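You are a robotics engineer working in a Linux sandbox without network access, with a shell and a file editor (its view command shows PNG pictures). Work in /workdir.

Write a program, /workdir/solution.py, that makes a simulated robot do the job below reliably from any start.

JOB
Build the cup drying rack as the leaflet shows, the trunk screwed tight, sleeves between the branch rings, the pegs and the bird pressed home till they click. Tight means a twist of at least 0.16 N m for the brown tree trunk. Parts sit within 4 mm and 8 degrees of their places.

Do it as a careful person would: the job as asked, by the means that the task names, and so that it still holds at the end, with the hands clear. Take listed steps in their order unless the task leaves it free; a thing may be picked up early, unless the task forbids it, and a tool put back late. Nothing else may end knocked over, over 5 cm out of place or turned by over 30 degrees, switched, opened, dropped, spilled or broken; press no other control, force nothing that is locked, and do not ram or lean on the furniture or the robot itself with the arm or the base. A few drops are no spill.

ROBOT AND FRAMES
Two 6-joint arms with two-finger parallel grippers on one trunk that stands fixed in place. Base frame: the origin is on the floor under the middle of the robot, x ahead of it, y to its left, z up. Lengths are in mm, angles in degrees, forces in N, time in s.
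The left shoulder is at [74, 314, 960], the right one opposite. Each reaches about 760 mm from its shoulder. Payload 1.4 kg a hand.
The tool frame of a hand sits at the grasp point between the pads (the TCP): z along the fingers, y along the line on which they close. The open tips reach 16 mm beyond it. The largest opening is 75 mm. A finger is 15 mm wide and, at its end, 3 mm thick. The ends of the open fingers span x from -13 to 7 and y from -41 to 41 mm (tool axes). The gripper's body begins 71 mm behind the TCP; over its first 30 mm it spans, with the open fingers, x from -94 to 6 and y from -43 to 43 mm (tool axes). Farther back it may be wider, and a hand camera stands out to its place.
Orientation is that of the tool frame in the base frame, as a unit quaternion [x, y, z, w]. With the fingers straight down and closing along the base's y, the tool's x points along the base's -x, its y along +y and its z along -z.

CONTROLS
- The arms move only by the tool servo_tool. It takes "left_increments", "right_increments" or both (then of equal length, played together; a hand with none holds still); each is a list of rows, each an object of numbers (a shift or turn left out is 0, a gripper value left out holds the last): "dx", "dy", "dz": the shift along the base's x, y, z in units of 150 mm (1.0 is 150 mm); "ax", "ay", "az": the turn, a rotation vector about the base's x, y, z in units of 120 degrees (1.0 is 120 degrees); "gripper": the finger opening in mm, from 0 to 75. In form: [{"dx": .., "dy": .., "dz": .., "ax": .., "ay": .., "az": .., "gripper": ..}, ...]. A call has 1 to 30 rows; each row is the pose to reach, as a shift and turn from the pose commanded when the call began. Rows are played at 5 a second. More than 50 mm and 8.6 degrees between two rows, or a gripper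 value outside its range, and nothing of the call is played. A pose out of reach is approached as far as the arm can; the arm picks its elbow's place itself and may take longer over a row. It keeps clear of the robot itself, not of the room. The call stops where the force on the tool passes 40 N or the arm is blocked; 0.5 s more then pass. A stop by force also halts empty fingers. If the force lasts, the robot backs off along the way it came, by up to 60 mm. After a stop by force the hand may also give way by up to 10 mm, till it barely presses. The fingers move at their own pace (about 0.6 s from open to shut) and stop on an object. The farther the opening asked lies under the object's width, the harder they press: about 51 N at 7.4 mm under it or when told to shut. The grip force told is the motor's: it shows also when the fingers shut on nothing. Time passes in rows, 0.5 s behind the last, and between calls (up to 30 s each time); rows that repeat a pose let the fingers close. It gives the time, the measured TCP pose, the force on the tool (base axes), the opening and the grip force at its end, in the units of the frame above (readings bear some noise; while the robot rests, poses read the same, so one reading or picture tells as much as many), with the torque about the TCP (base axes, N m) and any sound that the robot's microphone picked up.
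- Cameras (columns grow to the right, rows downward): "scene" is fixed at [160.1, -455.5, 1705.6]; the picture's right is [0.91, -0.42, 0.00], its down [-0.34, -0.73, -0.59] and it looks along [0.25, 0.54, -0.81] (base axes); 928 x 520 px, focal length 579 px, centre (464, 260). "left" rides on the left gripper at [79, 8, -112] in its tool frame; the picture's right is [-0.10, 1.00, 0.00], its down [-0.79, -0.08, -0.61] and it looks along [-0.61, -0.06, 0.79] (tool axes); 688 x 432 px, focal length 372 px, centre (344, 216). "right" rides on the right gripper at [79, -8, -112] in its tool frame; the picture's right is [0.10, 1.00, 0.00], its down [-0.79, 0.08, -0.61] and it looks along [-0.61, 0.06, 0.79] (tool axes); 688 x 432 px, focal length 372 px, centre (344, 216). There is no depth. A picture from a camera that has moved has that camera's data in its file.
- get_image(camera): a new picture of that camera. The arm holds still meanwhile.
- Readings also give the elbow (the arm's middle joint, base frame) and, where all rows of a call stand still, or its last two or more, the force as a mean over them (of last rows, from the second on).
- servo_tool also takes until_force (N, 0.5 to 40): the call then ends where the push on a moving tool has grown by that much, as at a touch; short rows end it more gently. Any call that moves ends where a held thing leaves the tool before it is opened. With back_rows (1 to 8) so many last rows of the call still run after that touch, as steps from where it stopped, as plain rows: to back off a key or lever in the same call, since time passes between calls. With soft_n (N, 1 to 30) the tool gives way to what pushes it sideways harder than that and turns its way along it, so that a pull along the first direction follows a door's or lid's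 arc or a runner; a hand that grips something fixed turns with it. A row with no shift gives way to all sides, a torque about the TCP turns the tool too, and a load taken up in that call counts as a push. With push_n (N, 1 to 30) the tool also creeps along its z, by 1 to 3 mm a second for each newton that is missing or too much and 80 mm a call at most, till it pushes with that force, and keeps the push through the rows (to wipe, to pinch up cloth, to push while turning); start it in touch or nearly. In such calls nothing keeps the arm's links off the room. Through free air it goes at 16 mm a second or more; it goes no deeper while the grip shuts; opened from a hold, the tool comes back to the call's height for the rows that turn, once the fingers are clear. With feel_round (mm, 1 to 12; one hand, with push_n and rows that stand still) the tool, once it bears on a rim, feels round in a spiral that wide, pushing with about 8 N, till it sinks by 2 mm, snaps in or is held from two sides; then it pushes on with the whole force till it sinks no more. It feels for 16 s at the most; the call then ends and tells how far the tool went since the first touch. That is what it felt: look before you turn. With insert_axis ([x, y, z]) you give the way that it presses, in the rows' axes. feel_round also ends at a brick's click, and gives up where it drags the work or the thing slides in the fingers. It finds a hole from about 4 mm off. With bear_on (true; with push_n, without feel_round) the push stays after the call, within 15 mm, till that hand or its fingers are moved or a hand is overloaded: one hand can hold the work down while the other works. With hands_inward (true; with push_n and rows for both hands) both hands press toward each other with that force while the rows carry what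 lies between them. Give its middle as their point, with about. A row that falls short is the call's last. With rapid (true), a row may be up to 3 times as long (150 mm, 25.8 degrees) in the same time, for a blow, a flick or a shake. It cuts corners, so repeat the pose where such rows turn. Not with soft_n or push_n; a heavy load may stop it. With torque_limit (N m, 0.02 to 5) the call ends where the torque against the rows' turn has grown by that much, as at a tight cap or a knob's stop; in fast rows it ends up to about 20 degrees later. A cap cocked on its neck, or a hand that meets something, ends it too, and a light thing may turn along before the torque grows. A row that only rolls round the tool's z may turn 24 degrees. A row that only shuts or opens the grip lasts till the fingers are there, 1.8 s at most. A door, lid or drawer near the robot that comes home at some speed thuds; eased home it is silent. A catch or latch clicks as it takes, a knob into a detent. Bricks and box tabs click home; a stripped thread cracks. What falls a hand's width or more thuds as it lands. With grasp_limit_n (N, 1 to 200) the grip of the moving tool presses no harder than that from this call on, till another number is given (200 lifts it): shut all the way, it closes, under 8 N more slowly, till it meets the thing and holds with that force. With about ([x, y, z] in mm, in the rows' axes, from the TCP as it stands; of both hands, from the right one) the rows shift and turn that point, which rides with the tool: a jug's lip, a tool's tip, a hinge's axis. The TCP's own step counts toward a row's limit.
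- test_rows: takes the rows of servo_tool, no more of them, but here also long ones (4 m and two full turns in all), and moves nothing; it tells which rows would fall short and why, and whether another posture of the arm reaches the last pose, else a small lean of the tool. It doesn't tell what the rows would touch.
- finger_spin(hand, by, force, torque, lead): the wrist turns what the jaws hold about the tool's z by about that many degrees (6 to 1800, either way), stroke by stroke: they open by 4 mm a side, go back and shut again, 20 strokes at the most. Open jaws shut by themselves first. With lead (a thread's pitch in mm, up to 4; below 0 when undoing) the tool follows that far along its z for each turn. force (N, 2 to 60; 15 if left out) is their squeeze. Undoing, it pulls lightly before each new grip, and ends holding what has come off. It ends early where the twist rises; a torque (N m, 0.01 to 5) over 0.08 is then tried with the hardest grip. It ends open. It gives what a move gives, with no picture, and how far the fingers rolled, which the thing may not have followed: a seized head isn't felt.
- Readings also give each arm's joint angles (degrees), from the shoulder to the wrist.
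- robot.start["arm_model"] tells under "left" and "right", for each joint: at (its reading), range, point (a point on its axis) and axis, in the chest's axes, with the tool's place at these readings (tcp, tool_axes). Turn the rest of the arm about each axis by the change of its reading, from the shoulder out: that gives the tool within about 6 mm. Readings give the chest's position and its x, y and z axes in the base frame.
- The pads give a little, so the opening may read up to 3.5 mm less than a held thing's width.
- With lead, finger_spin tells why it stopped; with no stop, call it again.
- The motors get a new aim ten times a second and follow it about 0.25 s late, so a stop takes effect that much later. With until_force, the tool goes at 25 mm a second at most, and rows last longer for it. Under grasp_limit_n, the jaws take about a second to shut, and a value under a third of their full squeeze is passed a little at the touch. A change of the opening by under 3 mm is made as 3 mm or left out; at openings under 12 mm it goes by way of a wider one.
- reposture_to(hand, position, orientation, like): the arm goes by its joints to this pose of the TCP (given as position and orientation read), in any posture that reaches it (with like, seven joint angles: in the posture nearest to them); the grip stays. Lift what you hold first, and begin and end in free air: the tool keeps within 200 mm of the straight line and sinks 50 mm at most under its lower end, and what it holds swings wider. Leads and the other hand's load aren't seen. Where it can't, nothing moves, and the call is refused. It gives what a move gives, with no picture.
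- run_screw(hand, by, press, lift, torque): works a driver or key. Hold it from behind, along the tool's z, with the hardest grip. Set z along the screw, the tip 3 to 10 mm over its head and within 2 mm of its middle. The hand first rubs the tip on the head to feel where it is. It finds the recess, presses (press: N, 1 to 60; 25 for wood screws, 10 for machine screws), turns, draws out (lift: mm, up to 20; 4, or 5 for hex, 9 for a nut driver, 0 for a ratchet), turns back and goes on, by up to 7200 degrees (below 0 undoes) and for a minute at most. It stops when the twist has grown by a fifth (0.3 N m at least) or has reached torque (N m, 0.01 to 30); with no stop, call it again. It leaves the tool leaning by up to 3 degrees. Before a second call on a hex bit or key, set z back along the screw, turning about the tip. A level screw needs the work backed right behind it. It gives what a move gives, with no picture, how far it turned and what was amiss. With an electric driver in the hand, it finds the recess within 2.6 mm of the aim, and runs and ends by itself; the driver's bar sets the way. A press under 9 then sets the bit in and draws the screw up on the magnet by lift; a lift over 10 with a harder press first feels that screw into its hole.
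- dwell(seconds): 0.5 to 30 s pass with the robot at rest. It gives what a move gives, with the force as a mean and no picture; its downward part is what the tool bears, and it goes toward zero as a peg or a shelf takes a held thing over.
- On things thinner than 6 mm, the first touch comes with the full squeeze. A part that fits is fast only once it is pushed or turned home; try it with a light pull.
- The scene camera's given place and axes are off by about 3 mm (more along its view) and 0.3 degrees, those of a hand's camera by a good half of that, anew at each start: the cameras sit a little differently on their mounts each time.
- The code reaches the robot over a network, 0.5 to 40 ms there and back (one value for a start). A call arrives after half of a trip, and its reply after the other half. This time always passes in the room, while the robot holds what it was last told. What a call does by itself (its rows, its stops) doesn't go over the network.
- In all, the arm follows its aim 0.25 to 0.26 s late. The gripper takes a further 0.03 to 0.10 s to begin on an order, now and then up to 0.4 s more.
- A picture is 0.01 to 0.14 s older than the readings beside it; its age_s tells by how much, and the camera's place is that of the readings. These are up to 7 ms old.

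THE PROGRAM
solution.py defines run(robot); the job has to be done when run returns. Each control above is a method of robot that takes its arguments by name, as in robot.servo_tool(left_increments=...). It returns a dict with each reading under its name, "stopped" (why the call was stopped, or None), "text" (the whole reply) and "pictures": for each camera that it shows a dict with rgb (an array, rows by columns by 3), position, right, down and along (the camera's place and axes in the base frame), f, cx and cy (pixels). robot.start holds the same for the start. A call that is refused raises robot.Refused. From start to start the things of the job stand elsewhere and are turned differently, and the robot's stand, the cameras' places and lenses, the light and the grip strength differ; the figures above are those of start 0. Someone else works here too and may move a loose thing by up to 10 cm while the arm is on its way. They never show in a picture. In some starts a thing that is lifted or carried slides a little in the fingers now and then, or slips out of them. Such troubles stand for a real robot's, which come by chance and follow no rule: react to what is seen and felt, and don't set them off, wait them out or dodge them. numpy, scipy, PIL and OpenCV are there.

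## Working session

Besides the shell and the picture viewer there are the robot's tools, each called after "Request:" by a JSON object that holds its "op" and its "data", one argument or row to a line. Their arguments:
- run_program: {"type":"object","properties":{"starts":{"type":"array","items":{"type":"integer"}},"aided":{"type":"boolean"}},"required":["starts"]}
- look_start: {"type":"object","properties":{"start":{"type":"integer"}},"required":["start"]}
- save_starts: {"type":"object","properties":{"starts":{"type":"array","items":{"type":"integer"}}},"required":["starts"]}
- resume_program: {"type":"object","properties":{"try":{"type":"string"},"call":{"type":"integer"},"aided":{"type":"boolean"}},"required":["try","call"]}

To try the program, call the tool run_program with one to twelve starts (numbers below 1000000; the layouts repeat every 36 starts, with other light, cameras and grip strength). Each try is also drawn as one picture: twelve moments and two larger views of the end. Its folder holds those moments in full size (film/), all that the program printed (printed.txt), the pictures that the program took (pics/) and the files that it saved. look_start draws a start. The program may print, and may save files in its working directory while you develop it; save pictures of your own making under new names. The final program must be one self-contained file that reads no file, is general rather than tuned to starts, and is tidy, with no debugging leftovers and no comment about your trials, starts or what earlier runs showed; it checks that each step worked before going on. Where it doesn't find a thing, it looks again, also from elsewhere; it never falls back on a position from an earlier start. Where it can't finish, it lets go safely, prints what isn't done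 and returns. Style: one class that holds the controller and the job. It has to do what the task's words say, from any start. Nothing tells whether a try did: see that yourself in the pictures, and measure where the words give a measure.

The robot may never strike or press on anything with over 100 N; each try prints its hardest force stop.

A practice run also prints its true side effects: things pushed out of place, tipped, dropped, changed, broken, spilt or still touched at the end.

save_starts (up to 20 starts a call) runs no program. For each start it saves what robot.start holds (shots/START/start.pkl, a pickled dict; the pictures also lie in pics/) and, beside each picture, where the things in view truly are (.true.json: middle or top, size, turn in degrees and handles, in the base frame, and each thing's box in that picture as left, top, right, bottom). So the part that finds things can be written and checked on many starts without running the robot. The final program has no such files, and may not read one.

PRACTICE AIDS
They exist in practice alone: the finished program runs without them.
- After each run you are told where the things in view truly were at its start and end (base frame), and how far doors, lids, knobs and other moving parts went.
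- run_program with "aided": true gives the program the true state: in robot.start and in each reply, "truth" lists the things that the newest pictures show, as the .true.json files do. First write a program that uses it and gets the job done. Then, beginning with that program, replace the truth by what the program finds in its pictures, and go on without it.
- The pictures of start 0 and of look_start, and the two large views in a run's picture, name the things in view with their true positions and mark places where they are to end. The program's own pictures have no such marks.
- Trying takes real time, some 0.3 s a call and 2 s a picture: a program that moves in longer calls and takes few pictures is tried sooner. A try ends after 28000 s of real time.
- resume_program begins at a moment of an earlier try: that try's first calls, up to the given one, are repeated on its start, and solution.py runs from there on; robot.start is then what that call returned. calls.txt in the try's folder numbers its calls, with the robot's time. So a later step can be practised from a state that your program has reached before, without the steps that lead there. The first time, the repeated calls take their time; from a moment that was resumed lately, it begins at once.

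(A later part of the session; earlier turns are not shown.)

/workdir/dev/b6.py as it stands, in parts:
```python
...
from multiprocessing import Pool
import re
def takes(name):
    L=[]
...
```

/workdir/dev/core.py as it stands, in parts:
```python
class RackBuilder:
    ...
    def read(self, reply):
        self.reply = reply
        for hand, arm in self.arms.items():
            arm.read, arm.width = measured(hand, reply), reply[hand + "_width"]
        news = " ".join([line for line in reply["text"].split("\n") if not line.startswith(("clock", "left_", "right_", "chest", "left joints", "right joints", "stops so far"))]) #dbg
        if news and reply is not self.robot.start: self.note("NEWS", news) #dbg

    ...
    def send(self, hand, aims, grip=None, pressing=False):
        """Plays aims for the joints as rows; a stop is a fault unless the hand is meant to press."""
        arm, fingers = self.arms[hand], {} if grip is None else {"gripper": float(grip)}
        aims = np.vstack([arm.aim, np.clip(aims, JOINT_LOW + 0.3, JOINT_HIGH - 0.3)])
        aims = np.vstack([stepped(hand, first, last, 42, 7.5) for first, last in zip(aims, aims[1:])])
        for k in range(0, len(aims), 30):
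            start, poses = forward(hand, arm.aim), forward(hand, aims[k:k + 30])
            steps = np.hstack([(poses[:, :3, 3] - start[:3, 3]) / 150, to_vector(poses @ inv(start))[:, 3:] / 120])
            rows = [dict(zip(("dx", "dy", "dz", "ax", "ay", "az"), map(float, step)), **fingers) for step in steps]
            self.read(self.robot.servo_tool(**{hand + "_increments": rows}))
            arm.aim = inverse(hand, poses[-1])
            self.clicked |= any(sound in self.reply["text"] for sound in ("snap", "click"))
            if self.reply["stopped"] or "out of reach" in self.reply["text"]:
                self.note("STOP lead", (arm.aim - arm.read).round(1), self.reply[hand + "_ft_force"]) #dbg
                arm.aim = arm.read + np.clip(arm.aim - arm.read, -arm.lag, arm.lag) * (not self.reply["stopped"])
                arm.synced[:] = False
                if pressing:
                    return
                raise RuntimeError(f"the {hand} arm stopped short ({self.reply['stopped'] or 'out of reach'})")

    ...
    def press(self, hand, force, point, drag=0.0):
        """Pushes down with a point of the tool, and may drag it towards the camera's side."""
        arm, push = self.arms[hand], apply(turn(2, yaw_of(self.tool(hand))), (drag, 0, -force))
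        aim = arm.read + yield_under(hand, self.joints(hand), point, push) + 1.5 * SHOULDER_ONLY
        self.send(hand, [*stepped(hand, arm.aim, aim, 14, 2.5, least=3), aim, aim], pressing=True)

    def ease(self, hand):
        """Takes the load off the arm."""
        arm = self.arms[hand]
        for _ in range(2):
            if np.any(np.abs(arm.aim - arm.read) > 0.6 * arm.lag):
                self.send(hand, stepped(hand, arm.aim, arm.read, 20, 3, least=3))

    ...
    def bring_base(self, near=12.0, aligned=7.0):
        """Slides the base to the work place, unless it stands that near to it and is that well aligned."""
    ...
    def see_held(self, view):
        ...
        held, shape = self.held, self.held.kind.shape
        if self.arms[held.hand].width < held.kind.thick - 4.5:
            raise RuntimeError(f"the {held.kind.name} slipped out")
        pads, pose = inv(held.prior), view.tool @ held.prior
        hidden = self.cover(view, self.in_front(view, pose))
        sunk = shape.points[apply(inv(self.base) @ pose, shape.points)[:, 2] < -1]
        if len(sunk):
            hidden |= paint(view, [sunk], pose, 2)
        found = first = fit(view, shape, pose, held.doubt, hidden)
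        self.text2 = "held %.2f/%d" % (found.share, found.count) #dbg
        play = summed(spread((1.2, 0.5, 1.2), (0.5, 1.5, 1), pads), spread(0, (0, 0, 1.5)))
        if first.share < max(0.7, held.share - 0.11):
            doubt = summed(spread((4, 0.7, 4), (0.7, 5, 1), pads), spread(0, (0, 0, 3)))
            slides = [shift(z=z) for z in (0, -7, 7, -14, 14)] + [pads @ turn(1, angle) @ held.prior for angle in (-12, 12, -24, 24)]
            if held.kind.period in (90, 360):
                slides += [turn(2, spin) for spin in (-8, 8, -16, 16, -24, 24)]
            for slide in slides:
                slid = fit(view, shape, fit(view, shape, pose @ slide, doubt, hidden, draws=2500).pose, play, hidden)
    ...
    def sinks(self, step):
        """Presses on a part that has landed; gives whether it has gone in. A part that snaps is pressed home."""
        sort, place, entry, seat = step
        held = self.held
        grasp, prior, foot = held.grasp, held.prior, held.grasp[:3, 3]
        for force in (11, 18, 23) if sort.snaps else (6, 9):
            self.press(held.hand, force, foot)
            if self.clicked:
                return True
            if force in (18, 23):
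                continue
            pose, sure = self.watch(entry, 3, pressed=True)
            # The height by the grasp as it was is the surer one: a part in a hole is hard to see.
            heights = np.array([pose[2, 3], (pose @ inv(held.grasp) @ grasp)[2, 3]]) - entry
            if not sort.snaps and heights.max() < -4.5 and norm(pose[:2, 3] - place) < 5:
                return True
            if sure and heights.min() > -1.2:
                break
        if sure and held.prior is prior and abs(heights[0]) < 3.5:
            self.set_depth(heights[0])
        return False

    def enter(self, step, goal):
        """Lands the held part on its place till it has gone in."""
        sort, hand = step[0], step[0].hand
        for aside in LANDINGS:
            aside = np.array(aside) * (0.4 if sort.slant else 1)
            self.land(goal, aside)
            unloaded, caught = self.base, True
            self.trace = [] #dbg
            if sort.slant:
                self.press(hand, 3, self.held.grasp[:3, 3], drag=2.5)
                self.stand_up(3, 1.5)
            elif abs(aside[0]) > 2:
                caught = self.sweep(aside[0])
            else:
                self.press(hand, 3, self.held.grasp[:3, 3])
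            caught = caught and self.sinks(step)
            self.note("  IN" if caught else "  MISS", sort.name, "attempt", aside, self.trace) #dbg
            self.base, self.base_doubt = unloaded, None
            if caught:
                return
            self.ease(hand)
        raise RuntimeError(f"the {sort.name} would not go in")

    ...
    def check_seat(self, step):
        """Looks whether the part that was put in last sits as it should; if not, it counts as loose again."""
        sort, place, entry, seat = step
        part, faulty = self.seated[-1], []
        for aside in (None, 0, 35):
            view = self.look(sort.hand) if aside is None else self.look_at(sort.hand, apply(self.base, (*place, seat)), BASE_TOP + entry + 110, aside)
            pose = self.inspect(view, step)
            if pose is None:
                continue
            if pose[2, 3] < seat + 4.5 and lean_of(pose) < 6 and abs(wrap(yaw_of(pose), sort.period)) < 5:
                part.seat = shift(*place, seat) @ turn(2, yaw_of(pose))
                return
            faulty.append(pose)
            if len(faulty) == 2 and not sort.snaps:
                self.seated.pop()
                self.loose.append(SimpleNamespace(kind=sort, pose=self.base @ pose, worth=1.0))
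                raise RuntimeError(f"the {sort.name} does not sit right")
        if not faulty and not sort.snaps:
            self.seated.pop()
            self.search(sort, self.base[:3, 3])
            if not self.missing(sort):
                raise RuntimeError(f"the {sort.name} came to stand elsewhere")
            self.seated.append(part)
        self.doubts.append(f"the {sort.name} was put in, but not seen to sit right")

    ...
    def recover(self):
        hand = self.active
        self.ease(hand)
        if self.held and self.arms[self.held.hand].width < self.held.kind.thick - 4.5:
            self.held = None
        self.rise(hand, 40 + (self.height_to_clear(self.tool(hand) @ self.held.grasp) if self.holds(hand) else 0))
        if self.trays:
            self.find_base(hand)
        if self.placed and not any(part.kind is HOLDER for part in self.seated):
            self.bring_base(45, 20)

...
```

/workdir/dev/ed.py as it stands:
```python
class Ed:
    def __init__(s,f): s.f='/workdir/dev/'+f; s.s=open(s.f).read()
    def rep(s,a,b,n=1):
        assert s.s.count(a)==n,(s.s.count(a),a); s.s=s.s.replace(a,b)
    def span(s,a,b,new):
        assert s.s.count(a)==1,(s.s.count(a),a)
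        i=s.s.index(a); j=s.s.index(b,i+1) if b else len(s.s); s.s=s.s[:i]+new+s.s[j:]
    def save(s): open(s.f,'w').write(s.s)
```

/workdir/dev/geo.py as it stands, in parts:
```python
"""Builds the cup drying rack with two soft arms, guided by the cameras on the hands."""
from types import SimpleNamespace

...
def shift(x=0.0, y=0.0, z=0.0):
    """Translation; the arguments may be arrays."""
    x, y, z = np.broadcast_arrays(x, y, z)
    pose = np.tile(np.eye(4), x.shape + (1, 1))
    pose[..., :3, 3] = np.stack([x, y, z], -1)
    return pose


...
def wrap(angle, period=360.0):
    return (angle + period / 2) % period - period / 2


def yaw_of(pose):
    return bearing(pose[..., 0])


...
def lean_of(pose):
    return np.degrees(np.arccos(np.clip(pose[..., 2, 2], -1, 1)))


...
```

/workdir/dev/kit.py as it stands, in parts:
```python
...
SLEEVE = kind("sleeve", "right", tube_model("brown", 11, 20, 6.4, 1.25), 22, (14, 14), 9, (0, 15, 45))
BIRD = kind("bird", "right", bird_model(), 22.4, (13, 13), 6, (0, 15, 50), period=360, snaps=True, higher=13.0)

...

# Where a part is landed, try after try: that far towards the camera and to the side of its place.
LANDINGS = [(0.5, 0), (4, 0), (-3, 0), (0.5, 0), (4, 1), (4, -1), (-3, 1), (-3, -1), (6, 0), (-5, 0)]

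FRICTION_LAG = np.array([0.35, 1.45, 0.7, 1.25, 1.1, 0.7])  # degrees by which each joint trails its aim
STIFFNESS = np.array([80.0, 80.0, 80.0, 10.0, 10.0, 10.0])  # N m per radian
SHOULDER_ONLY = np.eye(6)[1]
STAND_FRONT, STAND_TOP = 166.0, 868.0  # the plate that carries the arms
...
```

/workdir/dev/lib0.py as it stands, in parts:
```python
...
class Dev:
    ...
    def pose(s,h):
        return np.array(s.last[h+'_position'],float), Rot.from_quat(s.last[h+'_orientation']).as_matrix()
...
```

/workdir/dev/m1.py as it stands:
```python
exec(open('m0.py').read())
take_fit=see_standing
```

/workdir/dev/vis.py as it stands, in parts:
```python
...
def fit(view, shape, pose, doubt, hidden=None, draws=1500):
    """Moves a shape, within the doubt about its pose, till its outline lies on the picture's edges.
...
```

```bash
cd /workdir/dev; python3 - <<'E'
exec(open('ed.py').read())
e=Ed('core.py')
e.rep('''            self.clicked |= any(sound in self.reply["text"] for sound in ("snap", "click"))
''','''            for sound in re.findall(r"\\b(snap|click|pop)\\b", self.reply["text"]):
                self.clicked = sound != "pop"
''')
e.rep('''        found = first = fit(view, shape, pose, held.doubt, hidden)
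''','''        last = fit(view, shape, view.tool @ shift(*-held.bias) @ held.grasp, 0.3 * held.doubt, hidden)
        found = fit(view, shape, pose, held.doubt, hidden)
        found = first = last if last.score > found.score + 0.02 else found
''')
e.rep('''            self.press(held.hand, force, foot)
            if self.clicked:
                return True
            if force in (18, 23):
                continue
''','''            self.press(held.hand, force, foot)
            if self.clicked:
                self.ease(held.hand)
            if self.clicked:
                return True
            if force > 11:
                if force > 20 and heights.max() > -4.5:
                    break
                continue
''')
e.rep("for force in (11, 18, 23) if sort.snaps else (6, 9):","for force in (11, 18, 23, 27) if sort.snaps else (6, 9):")
e.rep("abs(heights[0]) < 3.5:","abs(heights[0]) < (6 if sort.snaps else 3.5):")
e.rep("        for aside in LANDINGS:","        for aside in PROBES if sort.snaps or sort.slant else SWEEPS:")
e.rep("            aside = np.array(aside) * (0.4 if sort.slant else 1)\n","")
e.rep("elif abs(aside[0]) > 2:","elif abs(aside[0]) >= 3:")
e.rep('''            if pose[2, 3] < seat + 4.5 and lean_of(pose) < 6 and abs(wrap(yaw_of(pose), sort.period)) < 5:
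''','''            if fast == sort.snaps and pose[2, 3] < seat + 4.5 and lean_of(pose) < 7 and abs(wrap(yaw_of(pose), sort.period)) < 6:
''')
e.rep('''        part, faulty = self.seated[-1], []
''','''        part, faulty, fast = self.seated[-1], [], sort.snaps and self.clicked
''')
e.rep("if len(faulty) == 2 and not sort.snaps:","if len(faulty) == 2 and not fast:")
e.rep("if not faulty and not sort.snaps:","if not faulty and not fast:")
e.rep("self.bring_base(45, 20)","self.bring_base(25, 12)")
e.save()
e=Ed('kit.py')
e.span("# Where a part is landed","FRICTION_LAG =",'''# Where a part is landed, try after try: that far towards the camera and to the side of its place.
# From 3 mm off or more it is swept across the place.
PROBES = [(0, 0), (0, 0), (0, 0), (-1.3, 0), (1.3, 0), (0, 1.3), (0, -1.3), (-2.6, 0), (2.6, 0), (-3, 0)]
SWEEPS = [(0.3, 0), (4, 0), (0, 0), (-3, 0), (4, 1), (4, -1), (-1.5, 0), (1.8, 0), (6, 0), (-5, 0)]

''')
e.rep("22.4, (13, 13), 6, (0, 15, 50), period=360, snaps=True, higher=13.0)","22.4, (15, 15), 6, (0, 15, 50), period=360, snaps=True, higher=11.0)")
e.save()
e=Ed('geo.py')
e.rep('from types import','import re\nfrom types import')
e.save()
E
python3 b2.py m1.py hoop,teal,yellow,sleeve,bird | cut -c1-250
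```

```text
bird 15 take share [0.89 0.91 0.96] held [0.74 0.92 0.96] t 0.9
hoop 88 take share [0.67 0.72 0.81] held [0.78 0.86 0.92] t 2.0
   err x mean 1.02 sd 0.65 |x| [0.3 0.7 0.9 1.3] y sd 0.39 worst [('162:425', np.float64(3.9), 2), ('164:438', np.float64(3.6), 1), ('145:398', np.float64(2.3), 1), ('164:410', np.float64(2.2), 0), ('150:449', np.float64(2.1), 1), ('253:519', np.floa
sleeve 42 take share [0.81 0.97 1.  ] held [0.85 0.89 0.93] t 0.7
teal peg 87 take share [0.88 0.93 0.98] held [0.93 0.94 0.97] t 0.7
   err x mean 0.72 sd 0.73 |x| [0.4 0.9 1.1 1.6] y sd 0.28 worst [('269:335', np.float64(2.2), 1), ('138:309', np.float64(2.0), 0), ('155:343', np.float64(-2.0), 1), ('152:286', np.float64(1.8), 0), ('245:323', np.float64(1.8), 0), ('245:350', np.flo
yellow peg 90 take share [0.93 0.98 0.99] held [0.88 0.92 0.96] t 0.4
   err x mean 0.44 sd 0.61 |x| [0.3 0.7 0.9 1.4] y sd 0.12 worst [('253:259', np.float64(-2.5), 1), ('169:160', np.float64(2.0), 0), ('269:200', np.float64(1.8), 0), ('169:190', np.float64(1.8), 0), ('269:168', np.float64(1.5), 0), ('269:230', np.flo
```

```bash
cd /workdir; ls; ls dev; wc -l dev/*.py | tail -50; cat dev/mk.sh
```

```text
dev
m1.png
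m2.png
montage.py
pics
runs
shots
solution.py
start0
z.png
L.py
M.py
S.py
a1.py
a2.py
a3.py
b1.py
b2.py
b2out.pkl
b2out0.pkl
b3.py
b4.py
b5.py
b6.py
b7.py
b8.py
bench.pkl
core.py
core0.py
core_039.py
core_041.py
core_042.py
core_046.py
cr.py
dbg.py
e1.py
e10.py
e11.py
e12.py
e13.py
e14.py
e15.py
e16.py
e17.py
e18.py
e2.py
e20.py
e21.py
e22.py
e23.py
e3.py
e4.py
e5.py
e6.py
e7.py
e8.py
e9.py
ed.py
ex.sh
f1.py
fx.sh
g1.py
g2.py
g3.py
g4.py
geo.py
harness.py
kit.py
lay.py
lg.sh
lib0.py
load.py
m0.py
m1.py
mk.sh
ml.py
mont.py
ov.sh
p1.py
res5.pkl
shapefit.py
shapes.py
st.py
t1.py
t2.py
t3.py
t4.py
t5.py
t6.py
t7.py
t8.py
t9.py
vis.py
vis_042.py
x1.py
    29 dev/e14.py
    36 dev/e15.py
    29 dev/e16.py
    29 dev/e17.py
    15 dev/e18.py
    35 dev/e2.py
    11 dev/e20.py
    18 dev/e21.py
    20 dev/e22.py
    25 dev/e23.py
    15 dev/e3.py
    34 dev/e4.py
    20 dev/e5.py
    21 dev/e6.py
    20 dev/e7.py
    26 dev/e8.py
    20 dev/e9.py
     8 dev/ed.py
    11 dev/f1.py
    11 dev/g1.py
    18 dev/g2.py
    18 dev/g3.py
     8 dev/g4.py
   168 dev/geo.py
    70 dev/harness.py
   103 dev/kit.py
    13 dev/lay.py
    72 dev/lib0.py
     7 dev/load.py
     7 dev/m0.py
     2 dev/m1.py
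     9 dev/ml.py
     9 dev/mont.py
    45 dev/p1.py
    41 dev/shapefit.py
   150 dev/shapes.py
    16 dev/st.py
     4 dev/t1.py
    12 dev/t2.py
     4 dev/t3.py
    14 dev/t4.py
    20 dev/t5.py
     9 dev/t6.py
    25 dev/t7.py
    18 dev/t8.py
    25 dev/t9.py
   269 dev/vis.py
   248 dev/vis_042.py
    12 dev/x1.py
  7693 total
#!/bin/bash
# mk.sh [folder call [stop]]
cd /workdir; cat dev/geo.py dev/shapes.py dev/vis.py dev/kit.py dev/core.py dev/dbg.py dev/harness.py > solution.py
if [ -n "$2" ]; then echo "
def run(robot):
    B = restore(robot, '$1', $2); B.stop = ${3:-99}; guarded(B, B.build)" >> solution.py
else echo "
def run(robot):
    B = RackBuilder(Counted(robot)); B.stop = ${1:-99}; guarded(B, B.build)" >> solution.py; fi
python3 -c "exec(open('/workdir/solution.py').read())"
```

```bash
cd /workdir/dev; cat core.py | head -520
```

```text
class RackBuilder:
    """Controller and job. Poses are 4 x 4 matrices; a step that fails raises RuntimeError and is tried anew."""

    def __init__(self, robot):
        self.robot = robot
        self.arms = {hand: SimpleNamespace(offset=np.zeros(6), lag=FRICTION_LAG.copy(), fine=FRICTION_LAG.copy(),
                                           synced=np.ones(6, bool)) for hand in HANDS}
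        self.read(robot.start)
        for hand, arm in self.arms.items():
            picture = robot.start["pictures"][hand]
            camera = shift(*picture["position"])
            axes = np.column_stack([picture[axis] for axis in ("right", "down", "along")])
            camera[:3, :3] = Rotation.from_matrix(axes).as_matrix()
            arm.mount = inv(forward(hand, arm.read)) @ camera
            arm.aim = arm.read.copy()
        self.base, self.base_doubt = None, None
        self.trays, self.far = {}, 900.0
        self.loose, self.seated, self.held = [], [], None
        self.active, self.clicked, self.placed, self.firm, self.doubts = None, False, False, 0, []

    # ------------------------------------------------------------ moving

    def read(self, reply):
        self.reply = reply
        for hand, arm in self.arms.items():
            arm.read, arm.width = measured(hand, reply), reply[hand + "_width"]
        news = " ".join([line for line in reply["text"].split("\n") if not line.startswith(("clock", "left_", "right_", "chest", "left joints", "right joints", "stops so far"))]) #dbg
        if news and reply is not self.robot.start: self.note("NEWS", news) #dbg

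    def joints(self, hand):
        return self.arms[hand].read + self.arms[hand].offset

    def tool(self, hand):
        return forward(hand, self.joints(hand))

    def holds(self, hand):
        return self.held is not None and self.held.hand == hand

    def send(self, hand, aims, grip=None, pressing=False):
        """Plays aims for the joints as rows; a stop is a fault unless the hand is meant to press."""
        arm, fingers = self.arms[hand], {} if grip is None else {"gripper": float(grip)}
        aims = np.vstack([arm.aim, np.clip(aims, JOINT_LOW + 0.3, JOINT_HIGH - 0.3)])
        aims = np.vstack([stepped(hand, first, last, 42, 7.5) for first, last in zip(aims, aims[1:])])
        for k in range(0, len(aims), 30):
            start, poses = forward(hand, arm.aim), forward(hand, aims[k:k + 30])
            steps = np.hstack([(poses[:, :3, 3] - start[:3, 3]) / 150, to_vector(poses @ inv(start))[:, 3:] / 120])
            rows = [dict(zip(("dx", "dy", "dz", "ax", "ay", "az"), map(float, step)), **fingers) for step in steps]
            self.read(self.robot.servo_tool(**{hand + "_increments": rows}))
            arm.aim = inverse(hand, poses[-1])
            for sound in re.findall(r"\b(snap|click|pop)\b", self.reply["text"]):
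                self.clicked = sound != "pop"
            if self.reply["stopped"] or "out of reach" in self.reply["text"]:
                self.note("STOP lead", (arm.aim - arm.read).round(1), self.reply[hand + "_ft_force"]) #dbg
                arm.aim = arm.read + np.clip(arm.aim - arm.read, -arm.lag, arm.lag) * (not self.reply["stopped"])
                arm.synced[:] = False
                if pressing:
                    return
                raise RuntimeError(f"the {hand} arm stopped short ({self.reply['stopped'] or 'out of reach'})")

    def follow(self, hand, path, pace=25.0, grip=None, wait=0, free=True):
        """Leads the joints along a path; each aim runs ahead of its joint by the lag that friction causes.

        pace is the longest step in mm, and wait the number of rows given to the fingers first. From a move through
        free air the lags are learnt.
        """
        arm = self.arms[hand]
        path = np.vstack([arm.read, np.atleast_2d(path) - arm.offset])
        if joint_room(path[1:]).min() < -5:
            raise RuntimeError(f"a pose is out of the {hand} arm's reach")
        aims, way, anchor, before = [arm.aim] * wait, np.zeros(6), arm.read, arm.read
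        slack = np.clip(arm.aim - arm.read, -arm.lag, arm.lag) * 0.6
        for first, last in zip(path, path[1:]):
            moving = np.abs(last - anchor) > 0.06
            way, anchor = np.where(moving, np.sign(last - anchor), way), np.where(moving, last, anchor)
            slack = np.where(way != 0, way * arm.lag, slack)
            aims += list(stepped(hand, first, last, pace, min(6.5, pace / 3)) + slack)
        self.send(hand, aims + aims[-1:] * 2, grip)
        if free:
            moved = (np.abs(arm.read - before) > 0.4) & (way != 0)
            error = arm.read + way * arm.lag - arm.aim
            arm.lag -= 0.12 * np.clip(error * way, -1, 1) * (moved & arm.synced)
            arm.aim = arm.aim + error * moved * np.where(arm.synced, 0.25, 1.0)
            arm.synced |= moved

    def glide(self, hand, pose, pace=10.0, **options):
        """Moves the tool in a straight line."""
        now = self.tool(hand)
        count = 1 + int(norm(pose[:3, 3] - now[:3, 3]) / 20)
        self.follow(hand, inverse(hand, between(now, pose, np.arange(1, count + 1) / count)), pace, **options)

    def settle(self, hand, pose):
        """Glides to a pose, and makes up for what friction leaves of the way."""
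        self.glide(hand, pose, 5)
        for _ in range(2):
            if norm(pose[:3, 3] - self.tool(hand)[:3, 3]) > 1.8:
                self.send(hand, [self.arms[hand].aim + 0.8 * (inverse(hand, pose) - self.joints(hand))] * 3)

    def rise(self, hand, height, **options):
        """Moves the tool straight up, as far as the arm reaches."""
        heights = np.linspace(0, height, 8)
        room = joint_room(inverse(hand, shift(z=heights) @ self.tool(hand)))
        self.glide(hand, shift(z=heights[max(0, np.argmax(np.append(room, 0) < 2) - 1)]) @ self.tool(hand), **options)

    def fingers(self, hand, width):
        self.send(hand, [self.arms[hand].aim] * 4, width)

    def press(self, hand, force, point, drag=0.0):
        """Pushes down with a point of the tool, and may drag it towards the camera's side."""
        arm, push = self.arms[hand], apply(turn(2, yaw_of(self.tool(hand))), (drag, 0, -force))
        aim = arm.read + yield_under(hand, self.joints(hand), point, push) + 1.5 * SHOULDER_ONLY
        self.send(hand, [*stepped(hand, arm.aim, aim, 14, 2.5, least=3), aim, aim], pressing=True)

    def ease(self, hand):
        """Takes the load off the arm."""
        arm = self.arms[hand]
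        for _ in range(2):
            if np.any(np.abs(arm.aim - arm.read) > 0.6 * arm.lag):
                self.send(hand, stepped(hand, arm.aim, arm.read, 20, 3, least=3))

    # ------------------------------------------------------------ keeping clear

    def obstacles(self, but=None, rack=True):
        points = [apply(part.pose, part.kind.shape.points) for part in self.loose if part is not but]
        points += [apply(self.base @ part.seat, part.kind.shape.points) for part in self.seated if rack and part is not but]
        points += [apply(tray, tray_rim(hand)) for hand, tray in self.trays.items()]
        return np.vstack([np.empty((0, 3)), *points])

    def clearance(self, hand, poses, width, points):
        """Distance of the hand, at each of many poses, from points, the table, the robot's stand and the leaflet."""
        corners = apply(poses, np.vstack([box((-94, 8), (-43, 43), (-66, -101)), CAMERA_AT[hand]]))
        x, y, z = np.moveaxis(corners, -1, 0)
        stand = np.minimum(np.hypot(np.maximum(x - STAND_FRONT, 0), np.maximum(z - STAND_TOP, 0)),
                           np.hypot(x - ARM_FOOT[hand][0], y - ARM_FOOT[hand][1]) - 70)
        gaps = np.minimum(np.minimum(stand, self.far + 0.4 * (z - TABLE) - x), z - BASE_TOP)
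        gaps = np.minimum(gaps[:, :-1].min(1), gaps[:, -1] - 22)
        for k, (pose, roll) in enumerate(zip(poses, inverse(hand, poses)[:, 5])):
            seen = apply(inv(pose), points)
            seen = seen[(np.abs(seen - (-12, 0, -130)) < (155, 125, 185)).all(1)]
            gaps[k] = min(gaps[k], hand_distance(hand, width, seen, roll).min(initial=40))
        return gaps

    def margin(self, hand, poses, width, points, lifts=(0.0,), up=0.0):
        """How safe each of many poses is, in mm of clearance; nearness to a joint's limit counts likewise."""
        flat = poses.reshape(-1, 4, 4)
        margins = np.minimum(*(joint_room(inverse(hand, shift(z=z) @ flat)) for z in (0.0, up))) / 2.5
        for z in lifts:
            live = margins > 0
            if live.any():
                margins[live] = np.minimum(margins[live], self.clearance(hand, shift(z=z) @ flat[live], width, points))
        return margins.reshape(poses.shape[:-2])

    def travel(self, hand, pose, grip=None):
        """Goes to a pose by the way that keeps best clear of everything; the other arm makes room first."""
        if self.active != hand:
            self.park(OTHER[hand])
            self.active = hand
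        width = min(self.arms[hand].width, grip or 75)
        self.follow(hand, self.route(hand, pose, width), 30.0, grip if width == grip else None)
        if grip and grip > width + 1:
            self.fingers(hand, grip)

    def park(self, hand):
        side = 1 if hand == "left" else -1
        pose = shift(300, side * 440, 1000) @ hand_down(side * 25, 5)
        if norm(self.tool(hand)[:3, 3] - pose[:3, 3]) > 20:
            self.follow(hand, self.route(hand, pose, self.arms[hand].width), 30.0)

    def gaps_along(self, hand, poses, width, points):
        """How far the hand and its load stay from everything, the other arm included, at each of many poses."""
        load = np.array([[0.0, 0.0, 16.0]])
        if self.holds(hand):
            load = np.vstack([load, apply(self.held.grasp, self.held.kind.shape.points[::6])])
        carried = apply(poses, load)
        gaps = cKDTree(np.vstack([points, [0, 0, 0]])).query(carried, distance_upper_bound=40)[0]
        other = np.linspace(ARM_FOOT[OTHER[hand]][:2], self.tool(OTHER[hand])[:2, 3], 8)
        return np.min([np.minimum(gaps, carried[..., 2] - BASE_TOP).min(1),
                       norm(poses[:, None, :2, 3] - other, axis=-1).min(1) / 2 - 85,
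                       self.clearance(hand, poses, (width, self.arms[hand].width), points)], axis=0)

    def route(self, hand, pose, width):
        """Joint angles to pass on the way to a pose: straight there, up and over, or else by a random detour."""
        ends = np.array([self.joints(hand), inverse(hand, pose)])
        ways, points, dice = [ends], self.obstacles()[::3], np.random.default_rng(0)
        for height, pull in ((30, 0), (60, 0), (60, 60), (110, 0), (110, 70), (170, 0), (170, 90), (230, 70), (230, 150)):
            vias = np.array([raised(hand, joints, height, pull) for joints in ends])
            ways += [np.vstack([ends[0], via, ends[1]]) for via in (vias, vias[0], vias[1])]
        plain = len(ways)
        for _ in range(150):
            lifted = [raised(hand, joints, dice.uniform(25, 70), 0) for joints in ends]
            middle = ends[0] + dice.uniform(0.2, 1) * (ends[1] - ends[0]) + dice.normal(size=6) * (16, 12, 12, 20, 12, 12)
            vias = [via for via in (lifted[0], middle - (0, 8, 8, 0, 0, 0), lifted[1]) if joint_room(via) > 5]
            ways.append(np.vstack([ends[0], *vias, ends[1]]))
        at_ends = self.gaps_along(hand, forward(hand, ends), width, points)
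        least, best, lack, gap = np.inf, None, np.inf, 0.0
        for count, way in enumerate(ways):
            if count >= plain and (lack < 0 or lack < 6 and count > 70):
                break
            joints = np.vstack([stepped(hand, first, last, 16, 5) for first, last in zip(way, way[1:])])
            if len(joints) >= least or joint_room(way[1:-1]).min(initial=9) < 5:
                continue
            gaps, steps = self.gaps_along(hand, forward(hand, joints), width, points), np.arange(len(joints))
            wanted = np.minimum(14, np.minimum(at_ends[0] + 1.5 * steps, at_ends[1] + 1.5 * steps[::-1]) - 1)
            cost = len(joints) + (np.maximum(32 - gaps, 0) ** 3).sum() / 150 + 10 * (np.maximum(9 - gaps, 0) ** 2).sum()
            if cost < least:
                least, best, lack, gap = cost, way[1:], (wanted - gaps).max(), gaps[wanted > gaps].min(initial=40)
        if count > plain: self.note("route", len(best), "lack %.0f gap %.0f" % (lack, gap), at_ends.round(), "tried", count) #dbg
        if gap < 1.5 and lack > 2:
            raise RuntimeError(f"there is no clear way for the {hand} arm")
        return best

    # ------------------------------------------------------------ seeing

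    def look(self, hand):
        arm, tool = self.arms[hand], self.tool(hand)
        view = make_view(self.robot.get_image(camera=hand)["pictures"][hand], tool @ arm.mount)
        view.hand, view.read, view.tool = hand, arm.read, tool
        view.hidden = paint(view, hand_solids(arm.width), tool, 5)
        self.keep(view) #dbg
        return view

    def look_at(self, hand, target, height, aside=0.0):
        """Takes a picture of a place from about that height, from a direction that lies aside of the arm's own."""
        yaw, tilt, z, back = np.meshgrid(bearing(target - ARM_FOOT[hand]) + aside * np.linspace(1, 0, 4),
                                         np.arange(-15, 36, 5.0), height + np.array([0, 30, 60]), (0, 40, -40, -90))
        behind = apply(hand_down(0, tilt), self.arms[hand].mount[:3, 3])
        reach = (z + behind[..., 2] - target[2]) * np.tan(np.radians(tilt + 27)) + behind[..., 0] + back
        poses = shift(target[0], target[1], z) @ turn(2, yaw) @ shift(-reach) @ hand_down(0, tilt)
        wish = np.abs(tilt) / 10 + np.abs(yaw - yaw.flat[0]) / 12 + (z - height) / 25 + np.abs(back) / 15
        margins = self.margin(hand, poses, 75, self.obstacles()[::3])
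        gaps = self.clearance(hand, poses.reshape(-1, 4, 4), 75, self.obstacles()[::9]).reshape(yaw.shape)
        best = np.argmax(5 * np.minimum(margins, 3) + 0.5 * np.minimum(gaps, 25) - wish)
        self.travel(hand, poses.reshape(-1, 4, 4)[best], grip=None if self.holds(hand) else 75)
        view = self.look(hand)
        if self.holds(hand):
            view.hidden |= paint(view, self.held.kind.shape.solids, view.tool @ self.held.grasp, 6)
        return view

    def cover(self, view, parts, grow=4):
        """What the hand and some seated parts hide."""
        hidden = view.hidden.copy()
        for part in parts:
            hidden |= paint(view, part.kind.standing.solids, self.base @ part.seat, grow)
        return hidden

    def in_front(self, view, pose):
        """The seated parts that are nearer to the camera than a pose."""
        reach = norm((pose - view.pose)[:2, 3]) - 12
        return [part for part in self.seated if norm((self.base @ part.seat - view.pose)[:2, 3]) < reach]

    def floor_under(self, place):
        """The height of what a part stands on."""
        if np.all(np.abs(apply(inv(self.base), place)[:2]) < BASE_HALF):
< truncated lines 255-290 >
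...or("the base was not found")

    def set_base(self, pose):
        self.base, self.base_doubt = shift(*pose[:2, 3], BASE_TOP) @ turn(2, yaw_of(pose)), None

    def see_rack(self, view, load=0, play=1.0, stack=False, pressed=False):
        """Refines the base's pose from its marks and, if asked, from what stands on the stud.

        play is how far it may have slid. An arm that presses on it bends, and is not quite where it is read.
        """
        camera = inv(self.base) @ view.pose
        doubt = spread(2.5, 0.7, camera) if self.base_doubt is None else summed(self.base_doubt, spread(0.3, 0.08, camera))
        doubt = summed(doubt, spread((play, play, 0), (0, 0, 0.5 * play)))
        if pressed:
            doubt = summed(doubt, spread((2, 2, 3), (0.4, 0.4, 0.8), inv(self.base) @ view.tool @ self.held.grasp), spread(0.5, 0.3, camera))
        found = fit(view, BASE, self.base, doubt, self.cover(view, self.seated) | load, 3000 if pressed else 1500)
        sure = found.share > 0.7 and found.count > 30 or found.share > 0.88 and found.count > 17
        text = "base %.2f/%d" % (found.share, found.count); before = self.base; items = [(BASE, found.pose)] #dbg
        if sure:
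            self.base, doubt = found.pose, found.doubt
        pile = [part for part in self.seated if norm(part.seat[:2, 3] - STUD) < 5] if stack else []
        for part in pile:
            others = [other for other in pile if other.seat[2, 3] > part.seat[2, 3] + 5]
            found = fit(view, posed(part.kind.shape, part.seat), self.base, summed(doubt, spread(0.15, 0.1, part.seat)),
                        self.cover(view, others, 2) | load)
            text += " %s %.2f/%d" % (part.kind.name[:3], found.share, found.count); items.append((part.kind.shape, found.pose @ part.seat)) #dbg
            if found.share > 0.6 and found.count > 25:
                self.base, doubt, sure = found.pose, found.doubt, True
        self.base_doubt = doubt
        self.text = text + " by %s" % to_vector(inv(before) @ self.base).round(1); self.items = items #dbg
        return sure

    def calibrate(self):
        """Finds each arm's joint offsets from several pictures of the base."""
        sights = []
        for hand in ("left", "right"):
            view, found = self.find_base(hand)
            for aside, tilt, back, height in ((50, 0, 70, 150), (-40, 0, 90, 130), (0, 20, 60, 160), (0, -10, 60, 100), (None,) * 4):
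                if found.share > 0.8 and found.count > 60:
                    sights.append((hand, view.read, inv(view.pose) @ found.pose))
                    shifts = self.solve_offsets(sights)
                if aside is None:
                    break
                out = self.base[:3, 3] - ARM_FOOT[hand]
                pose = (shift(*self.base[:3, 3]) @ turn(2, aside + bearing(out))
                        @ shift(-back, 0, height) @ hand_down(0, tilt))
                poses = shift(*np.outer(-out[:2] / norm(out[:2]), np.arange(0, 160, 10))) @ pose
                room = joint_room(inverse(hand, poses))
                self.travel(hand, poses[np.argmax(np.minimum(room, 4))])
                view = self.look(hand)
                found = fit(view, BASE, self.base, spread(6, 1.6, inv(self.base) @ view.pose), draws=3000)
                self.note("calib %.2f %d" % (found.share, found.count)) if found.share < .9 else 0 #dbg
        for hand, own in zip(HANDS, shifts):
            self.arms[hand].mount = shift(*own) @ self.arms[hand].mount

    def solve_offsets(self, sights):
        """Joint offsets and the base's pose that explain all sights of it; gives the shifts of the cameras."""
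        def misfit(values):
            base, own = shift(*values[:3]) @ turn(2, values[3]), dict(zip(HANDS, values[4:].reshape(2, 9)))
            errors = [own[hand] / (0.7, 0.8, 1.0, 2.0, 1.5, 2.0, 1.2, 1.2, 1.2) for hand in HANDS] + [[values[2] - BASE_TOP]]
            for hand, joints, seen in sights:
                camera = forward(hand, joints + own[hand][:6]) @ shift(*own[hand][6:]) @ self.arms[hand].mount
                errors.append(to_vector(seen @ inv(base) @ camera) / (1, 1, 1, 0.2, 0.2, 0.2))
            return np.concatenate(errors)

        start = np.concatenate([self.base[:3, 3], [yaw_of(self.base)], np.zeros(18)])
        result = least_squares(misfit, start, loss="soft_l1", f_scale=1.5)
        self.set_base(shift(*result.x[:3]) @ turn(2, result.x[3]))
        for hand, own in zip(HANDS, result.x[4:].reshape(2, 9)):
            self.arms[hand].offset = own[:6]
        if len(sights) > 8: self.note("offsets", result.x[4:].round(1), "rms", result.fun[19:].reshape(-1, 6).std(0).round(1)) #dbg
        return result.x[4:].reshape(2, 9)[:, 6:]

    def survey(self, hand):
        """Finds a hand's tray and the parts in it."""
        side, (colour, half) = 1 if hand == "left" else -1, TRAYS[hand]
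        xs, ys = np.arange(150, 780, 3.0), side * 300 + np.arange(-340, 340, 3.0)
        target, chart = np.array([self.base[0, 3], self.base[1, 3] + side * 290, TRAY_FLOOR]), 0
        kinds = list({id(step[0]): step[0] for step in LEAFLET if step[0].hand == hand}.values())
        for part in self.loose:
            part.worth *= part.kind.hand != hand
        for k, (aside, across) in enumerate(((0, 0), (0, 70), (0, -70), (30, 0), (-30, 0), (20, 90), (-20, -90))):
            view = self.look_at(hand, target + side * across * Y, 965, aside)
            chart = chart + top_down(view, likeness(view.rgb, colour) - 0.04, TRAY_RIM - 1, xs, ys)
            covered, self.trays[hand] = best_rectangle(np.clip(chart, -0.08, 1), xs, ys, half, np.arange(-16, 16.1, 1))
            target = self.trays[hand][:3, 3] + TRAY_FLOOR * Z
            self.note("tray %.2f" % covered, to_vector(self.trays[hand])[[0, 1, 5]]) #dbg
            for sort in kinds:
                self.spot(view, sort, lambda place: norm(place[:2] - target[:2]) < 260)
            self.show(view, [(p.kind.standing, p.pose) for p in self.loose]) #dbg
            if k >= 2 and not any(map(self.missing, kinds)) and all(part.worth for part in self.loose):
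                break

    def missing(self, sort):
        """How many parts of a sort are still to be found."""
        return sum(step[0] is sort for step in LEAFLET) - sum(part.kind is sort for part in self.loose + self.seated)

    def spot(self, view, sort, wanted):
        """Adds the standing parts of a sort that a picture shows to the loose ones, or betters their poses."""
        step = {5: 5, 90: 10, 180: 9, 360: 45}[sort.period]
        yaws = np.arange(-18, 19, step) + 90 if sort is HOOP else np.arange(0, sort.period, step)
        fits = []
        for pose in proposals(view, sort.standing, shift(z=TRAY_FLOOR) @ turn(2, yaws), wanted, 10):
            middle, rise = apply(pose, sort.shape.points.mean(0)), self.floor_under(pose[:3, 3]) - TRAY_FLOOR
            pose = shift(*on_level(view, project(view, middle), middle[2] + rise) - middle) @ pose
            fits.append(fit(view, sort.standing, pose, spread((4, 4, 1), (0.7, 0.7, step / 2))))
        taken = self.cover(view, self.seated, 0)
        for found in sorted(fits, key=lambda found: -found.share ** 3 * found.count):
            whole = len(outline(view, sort.standing, found.pose, None, 10000)[0])
            body, worth = paint(view, sort.standing.solids, found.pose), found.share ** 3 * found.count / max(whole, 1)
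            if found.share < 0.8 or found.count < max(25, 0.55 * whole) or (body & taken).sum() > 0.4 * body.sum():
                continue
            taken |= body
            rivals = [part for part in self.loose if norm(part.pose[:2, 3] - found.pose[:2, 3]) < 21]
            if not rivals and not self.missing(sort):
                rivals = sorted((part for part in self.loose if part.kind is sort), key=lambda part: part.worth)[:1]
                if not rivals:
                    return
            if all(part.worth < worth for part in rivals) and (self.missing(sort) or any(part.kind is sort for part in rivals)):
                self.loose = [part for part in self.loose if not any(part is rival for rival in rivals)]
                self.loose.append(SimpleNamespace(kind=sort, pose=upright(found.pose), worth=worth))

    def search(self, sort, near):
        """Looks for a part round a place, then all over the table."""
        side = 1 if sort.hand == "left" else -1
        tray, base = self.trays[sort.hand][:3, 3], self.base[:3, 3]
        for place, aside in ((near, 0), (near + 60 * Y, 30), (near - 60 * Y, -30), (tray + side * 60 * Y, 0), ((tray + base) / 2, 0), (base, 0)):
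            view = self.look_at(sort.hand, np.append(place[:2], TRAY_FLOOR), 940, aside)
            self.spot(view, sort, lambda place: 170 < place[0] < self.far + 30 and abs(place[1]) < 640)
            self.show(view, [(p.kind.standing, p.pose) for p in self.loose]) #dbg
            if not self.missing(sort):
                return

    # ------------------------------------------------------------ the base

    def work_place(self):
        """Where the base can be turned between the trays, and how it must stand for both arms to reach all of it."""
        middles = [tray[0, 3] for tray in self.trays.values()]
        x, y = (grid.ravel() for grid in np.meshgrid(min(middles) + np.arange(-80, 100, 5.0), np.arange(-200, 260, 2.0)))
        spots = shift(x, y, BASE_TOP)
        gaps = np.min([norm(np.maximum(np.abs((inv(self.trays[hand]) @ spots)[:, :2, 3]) - TRAYS[hand][1], 0), axis=1)
                       for hand in HANDS], axis=0) - 160
        near = np.abs(x - np.minimum(390, 385 + 0.5 * y))
        spot = spots[np.argmax(np.minimum(gaps, 20) - 0.01 * np.abs(y - 30) - 0.4 * near)]
        self.note("gap", gaps.max()) #dbg
        bearings = [bearing(spot[:3, 3] - ARM_FOOT[hand]) for hand in HANDS]
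        return spot @ turn(2, np.mean(bearings) + 45)

    def bring_base(self, near=12.0, aligned=7.0):
        """Slides the base to the work place, unless it stands that near to it and is that well aligned."""
        goal, left = self.work_place(), []
        while len(left) < 3 or left[-1] < left[-3] - 10:
            away, angle = goal[:3, 3] - self.base[:3, 3], wrap(yaw_of(goal) - yaw_of(self.base))
            self.note("base off", away, angle) #dbg
            if norm(away) < near and abs(angle) < aligned:
                return
            left.append(norm(away) + abs(angle))
            shifts = np.linspace(0, 1, 2 + int(norm(away) / 15)) if norm(away) > 5 else np.zeros(1)
            turns = np.linspace(0, angle, 2 + int(abs(angle) / 8))[1:] if abs(angle) > 3 else np.zeros(0)
            way = shift(*np.outer(away, shifts)) @ self.base
            if not self.haul(np.concatenate([way, way[-1] @ turn(2, turns)])):
                return
            self.find_base(self.active)

    def haul(self, way):
        """Spreads the fingers in the well and slides the base along as much of a way as one grip allows, if any."""
        yaw, tilt = (grid.ravel() for grid in np.meshgrid(np.arange(0, 360, 12.0), (5.0, 15.0, 25.0, 35.0)))
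        holds, points, plans = shift(*WELL, -5) @ hand_down(yaw, tilt) @ shift(z=-10), self.obstacles(rack=False)[::3], []
        for hand in (hand for hand in HANDS if not self.holds(hand)):
            margins = np.full((len(way), len(holds)), -1.0)
            margins[0] = self.margin(hand, way[0] @ holds, 32, self.obstacles(), lifts=(0, 40), up=50)
            for k in range(1, len(way)):
                live = margins[k - 1] > 4
                margins[k, live] = np.minimum(margins[k - 1, live], self.margin(hand, way[k] @ holds[live], 32, points, up=40))
            steps = (margins > 4).sum(0)
            worth = steps + np.minimum(margins[steps - 1, np.arange(len(holds))], 12) / 6 - tilt / 30 + (hand == self.active)
            plans.append((worth.max(), hand, holds[worth.argmax()], steps[worth.argmax()]))
        _, hand, hold, steps = max(plans, key=lambda plan: plan[0])
        self.note("haul", hand, steps, "of", len(way), "tilt %.0f" % (180 - lean_of(hold))) #dbg
        if steps < 2:
            return False
        self.travel(hand, shift(z=45) @ self.base @ hold, grip=12)
        if not self.see_rack(self.look(hand), play=3) or norm(self.base[:2, 3] - way[0][:2, 3]) > 12:
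            return True
        path = []
        for before, pose in zip(way, way[1:steps]):
            move = np.append(pose[:3, 3] - before[:3, 3], 85 * np.radians(to_vector(inv(before) @ pose)[5]))
            move, joints = move / norm(move), inverse(hand, pose @ hold)
            path.append(joints + yield_under(hand, joints, inv(hold)[:3, 3], 3.5 * move[:3] - 2 * Z, 0.33 * move[3]))
        self.glide(hand, shift(z=15) @ self.base @ hold)
        self.glide(hand, self.base @ hold, 5)
        try:
            self.fingers(hand, 50)
            if self.arms[hand].width < 40:
                self.follow(hand, path, 14, free=False)
                self.ease(hand)
                self.set_base(self.tool(hand) @ inv(hold))
                self.note("hauled, off by", to_vector(inv(way[steps - 1]) @ self.tool(hand) @ inv(hold)).round(1)) #dbg
        finally:
            self.fingers(hand, 12)
        self.rise(hand, 45)
        return True

    # ------------------------------------------------------------ taking a part

    def rate(self, sort, frame, grasps, widths, points, lifts):
        """The margins of grasps of a part that stands in a frame, and how much they are worth."""
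        margins = self.margin(sort.hand, frame @ grasps, widths, points, lifts, max(lifts))
        joints = inverse(sort.hand, frame @ grasps)
        strain = np.abs(joints[..., 4:]).sum(-1) + 6 * np.maximum(54 - joints[..., 2], 0)
        worth = 2 * np.minimum(margins, 1.5) + np.minimum(margins, 4) + 0.15 * np.minimum(margins, 10)
        return np.array([margins, worth - 0.006 * strain])

    def rate_stand(self, sort, frame, grasps, but=None):
        """Rates grasps of a loose part, for taking it up or standing it down."""
        return self.rate(sort, frame, grasps, (sort.thick - 8, sort.thick + sort.gap), self.obstacles(but), (0, 20, 45))

    def rate_seat(self, step, grasps):
        """Rates grasps of a part over its place, for the way in and for letting go."""
        sort, place, entry, seat = step
        low = max(seat, entry - 30)
        frame, points = self.base @ shift(*place, low), self.obstacles()
        rating = self.rate(sort, frame, grasps, (sort.thick + 2, sort.thick + 9), points, (0, 15, entry + 25 - low))
        if sort.slant:
            leaning = shift(z=entry - low) @ slanted(grasps, sort.slant) @ grasps
            rating = np.minimum(rating, self.rate(sort, frame, leaning, sort.thick, points, (0, 15)))
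        return rating

    def plan_grasp(self, part, step):
        """The hand's pose on a part, in the part's frame, that suits both where it stands and where it goes."""
        sort = part.kind
```

```bash
cd /workdir/dev; sed -n 252,292p core.py
```

```text
    def floor_under(self, place):
        """The height of what a part stands on."""
        if np.all(np.abs(apply(inv(self.base), place)[:2]) < BASE_HALF):
            return BASE_TOP
        in_tray = any(np.all(np.abs(apply(inv(tray), place)[:2]) < TRAYS[hand][1]) for hand, tray in self.trays.items())
        return TRAY_FLOOR if in_tray else TABLE

    def search_base(self, view):
        """The base anywhere in a picture: its rough place, and its fit if that is sound."""
        xs, ys = np.arange(120, 760, 6.0), np.arange(-330, 380, 6.0)
        chart = top_down(view, 1.5 * likeness(view.rgb, "lawn") - 0.5, BASE_TOP, xs, ys)
        covered, rough = best_rectangle(chart, xs, ys, BASE_HALF - 3, np.arange(0, 180, 6))
        if covered < 0.1:
            return None, None
        rough, fits = shift(z=BASE_TOP) @ rough, []
        poses = [rough @ shift(along) @ turn(2, flip) for flip in (0, 180) for along in (0, -14, 14)]
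        for pose in poses + ([] if self.base is None else [self.base]):
            hidden = view.hidden.copy()
            for part in self.seated:
                hidden |= paint(view, part.kind.standing.solids, pose @ part.seat, 8)
            found = fit(view, BASE_EDGE, pose, spread((10, 10, 16), 4), hidden, draws=4000)
            found = fit(view, BASE, found.pose, summed(2 * found.doubt, spread(3, 1.2)), hidden, draws=3000)
            fits.append(fit(view, BASE, found.pose, spread(2, 1), hidden))
        best = max(fits, key=lambda found: found.share)
        self.note("search base %.2f %d" % (best.share, best.count), to_vector(best.pose)); self.show(view, [(BASE, best.pose)]) #dbg
        return rough, best if best.share > 0.8 and best.count > 120 or best.share > 0.93 and best.count > 55 else None

    def find_base(self, hand):
        """Looks for the base, from one side after another, and notes where it stands."""
        middle = np.array([430.0, 20.0, BASE_TOP])
        target = middle if self.base is None else self.base[:3, 3]
        for aside in (0, 0, 35, -35, 20, -20):
            view = self.look_at(hand, target, 985 if self.base is None or self.seated else 940, aside)
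            rough, found = self.search_base(view)
            if found:
                self.set_base(found.pose)
                return view, found
            target = middle if rough is None else rough[:3, 3]
        raise RuntimeError("the base was not found")

    def set_base(self, pose):
```

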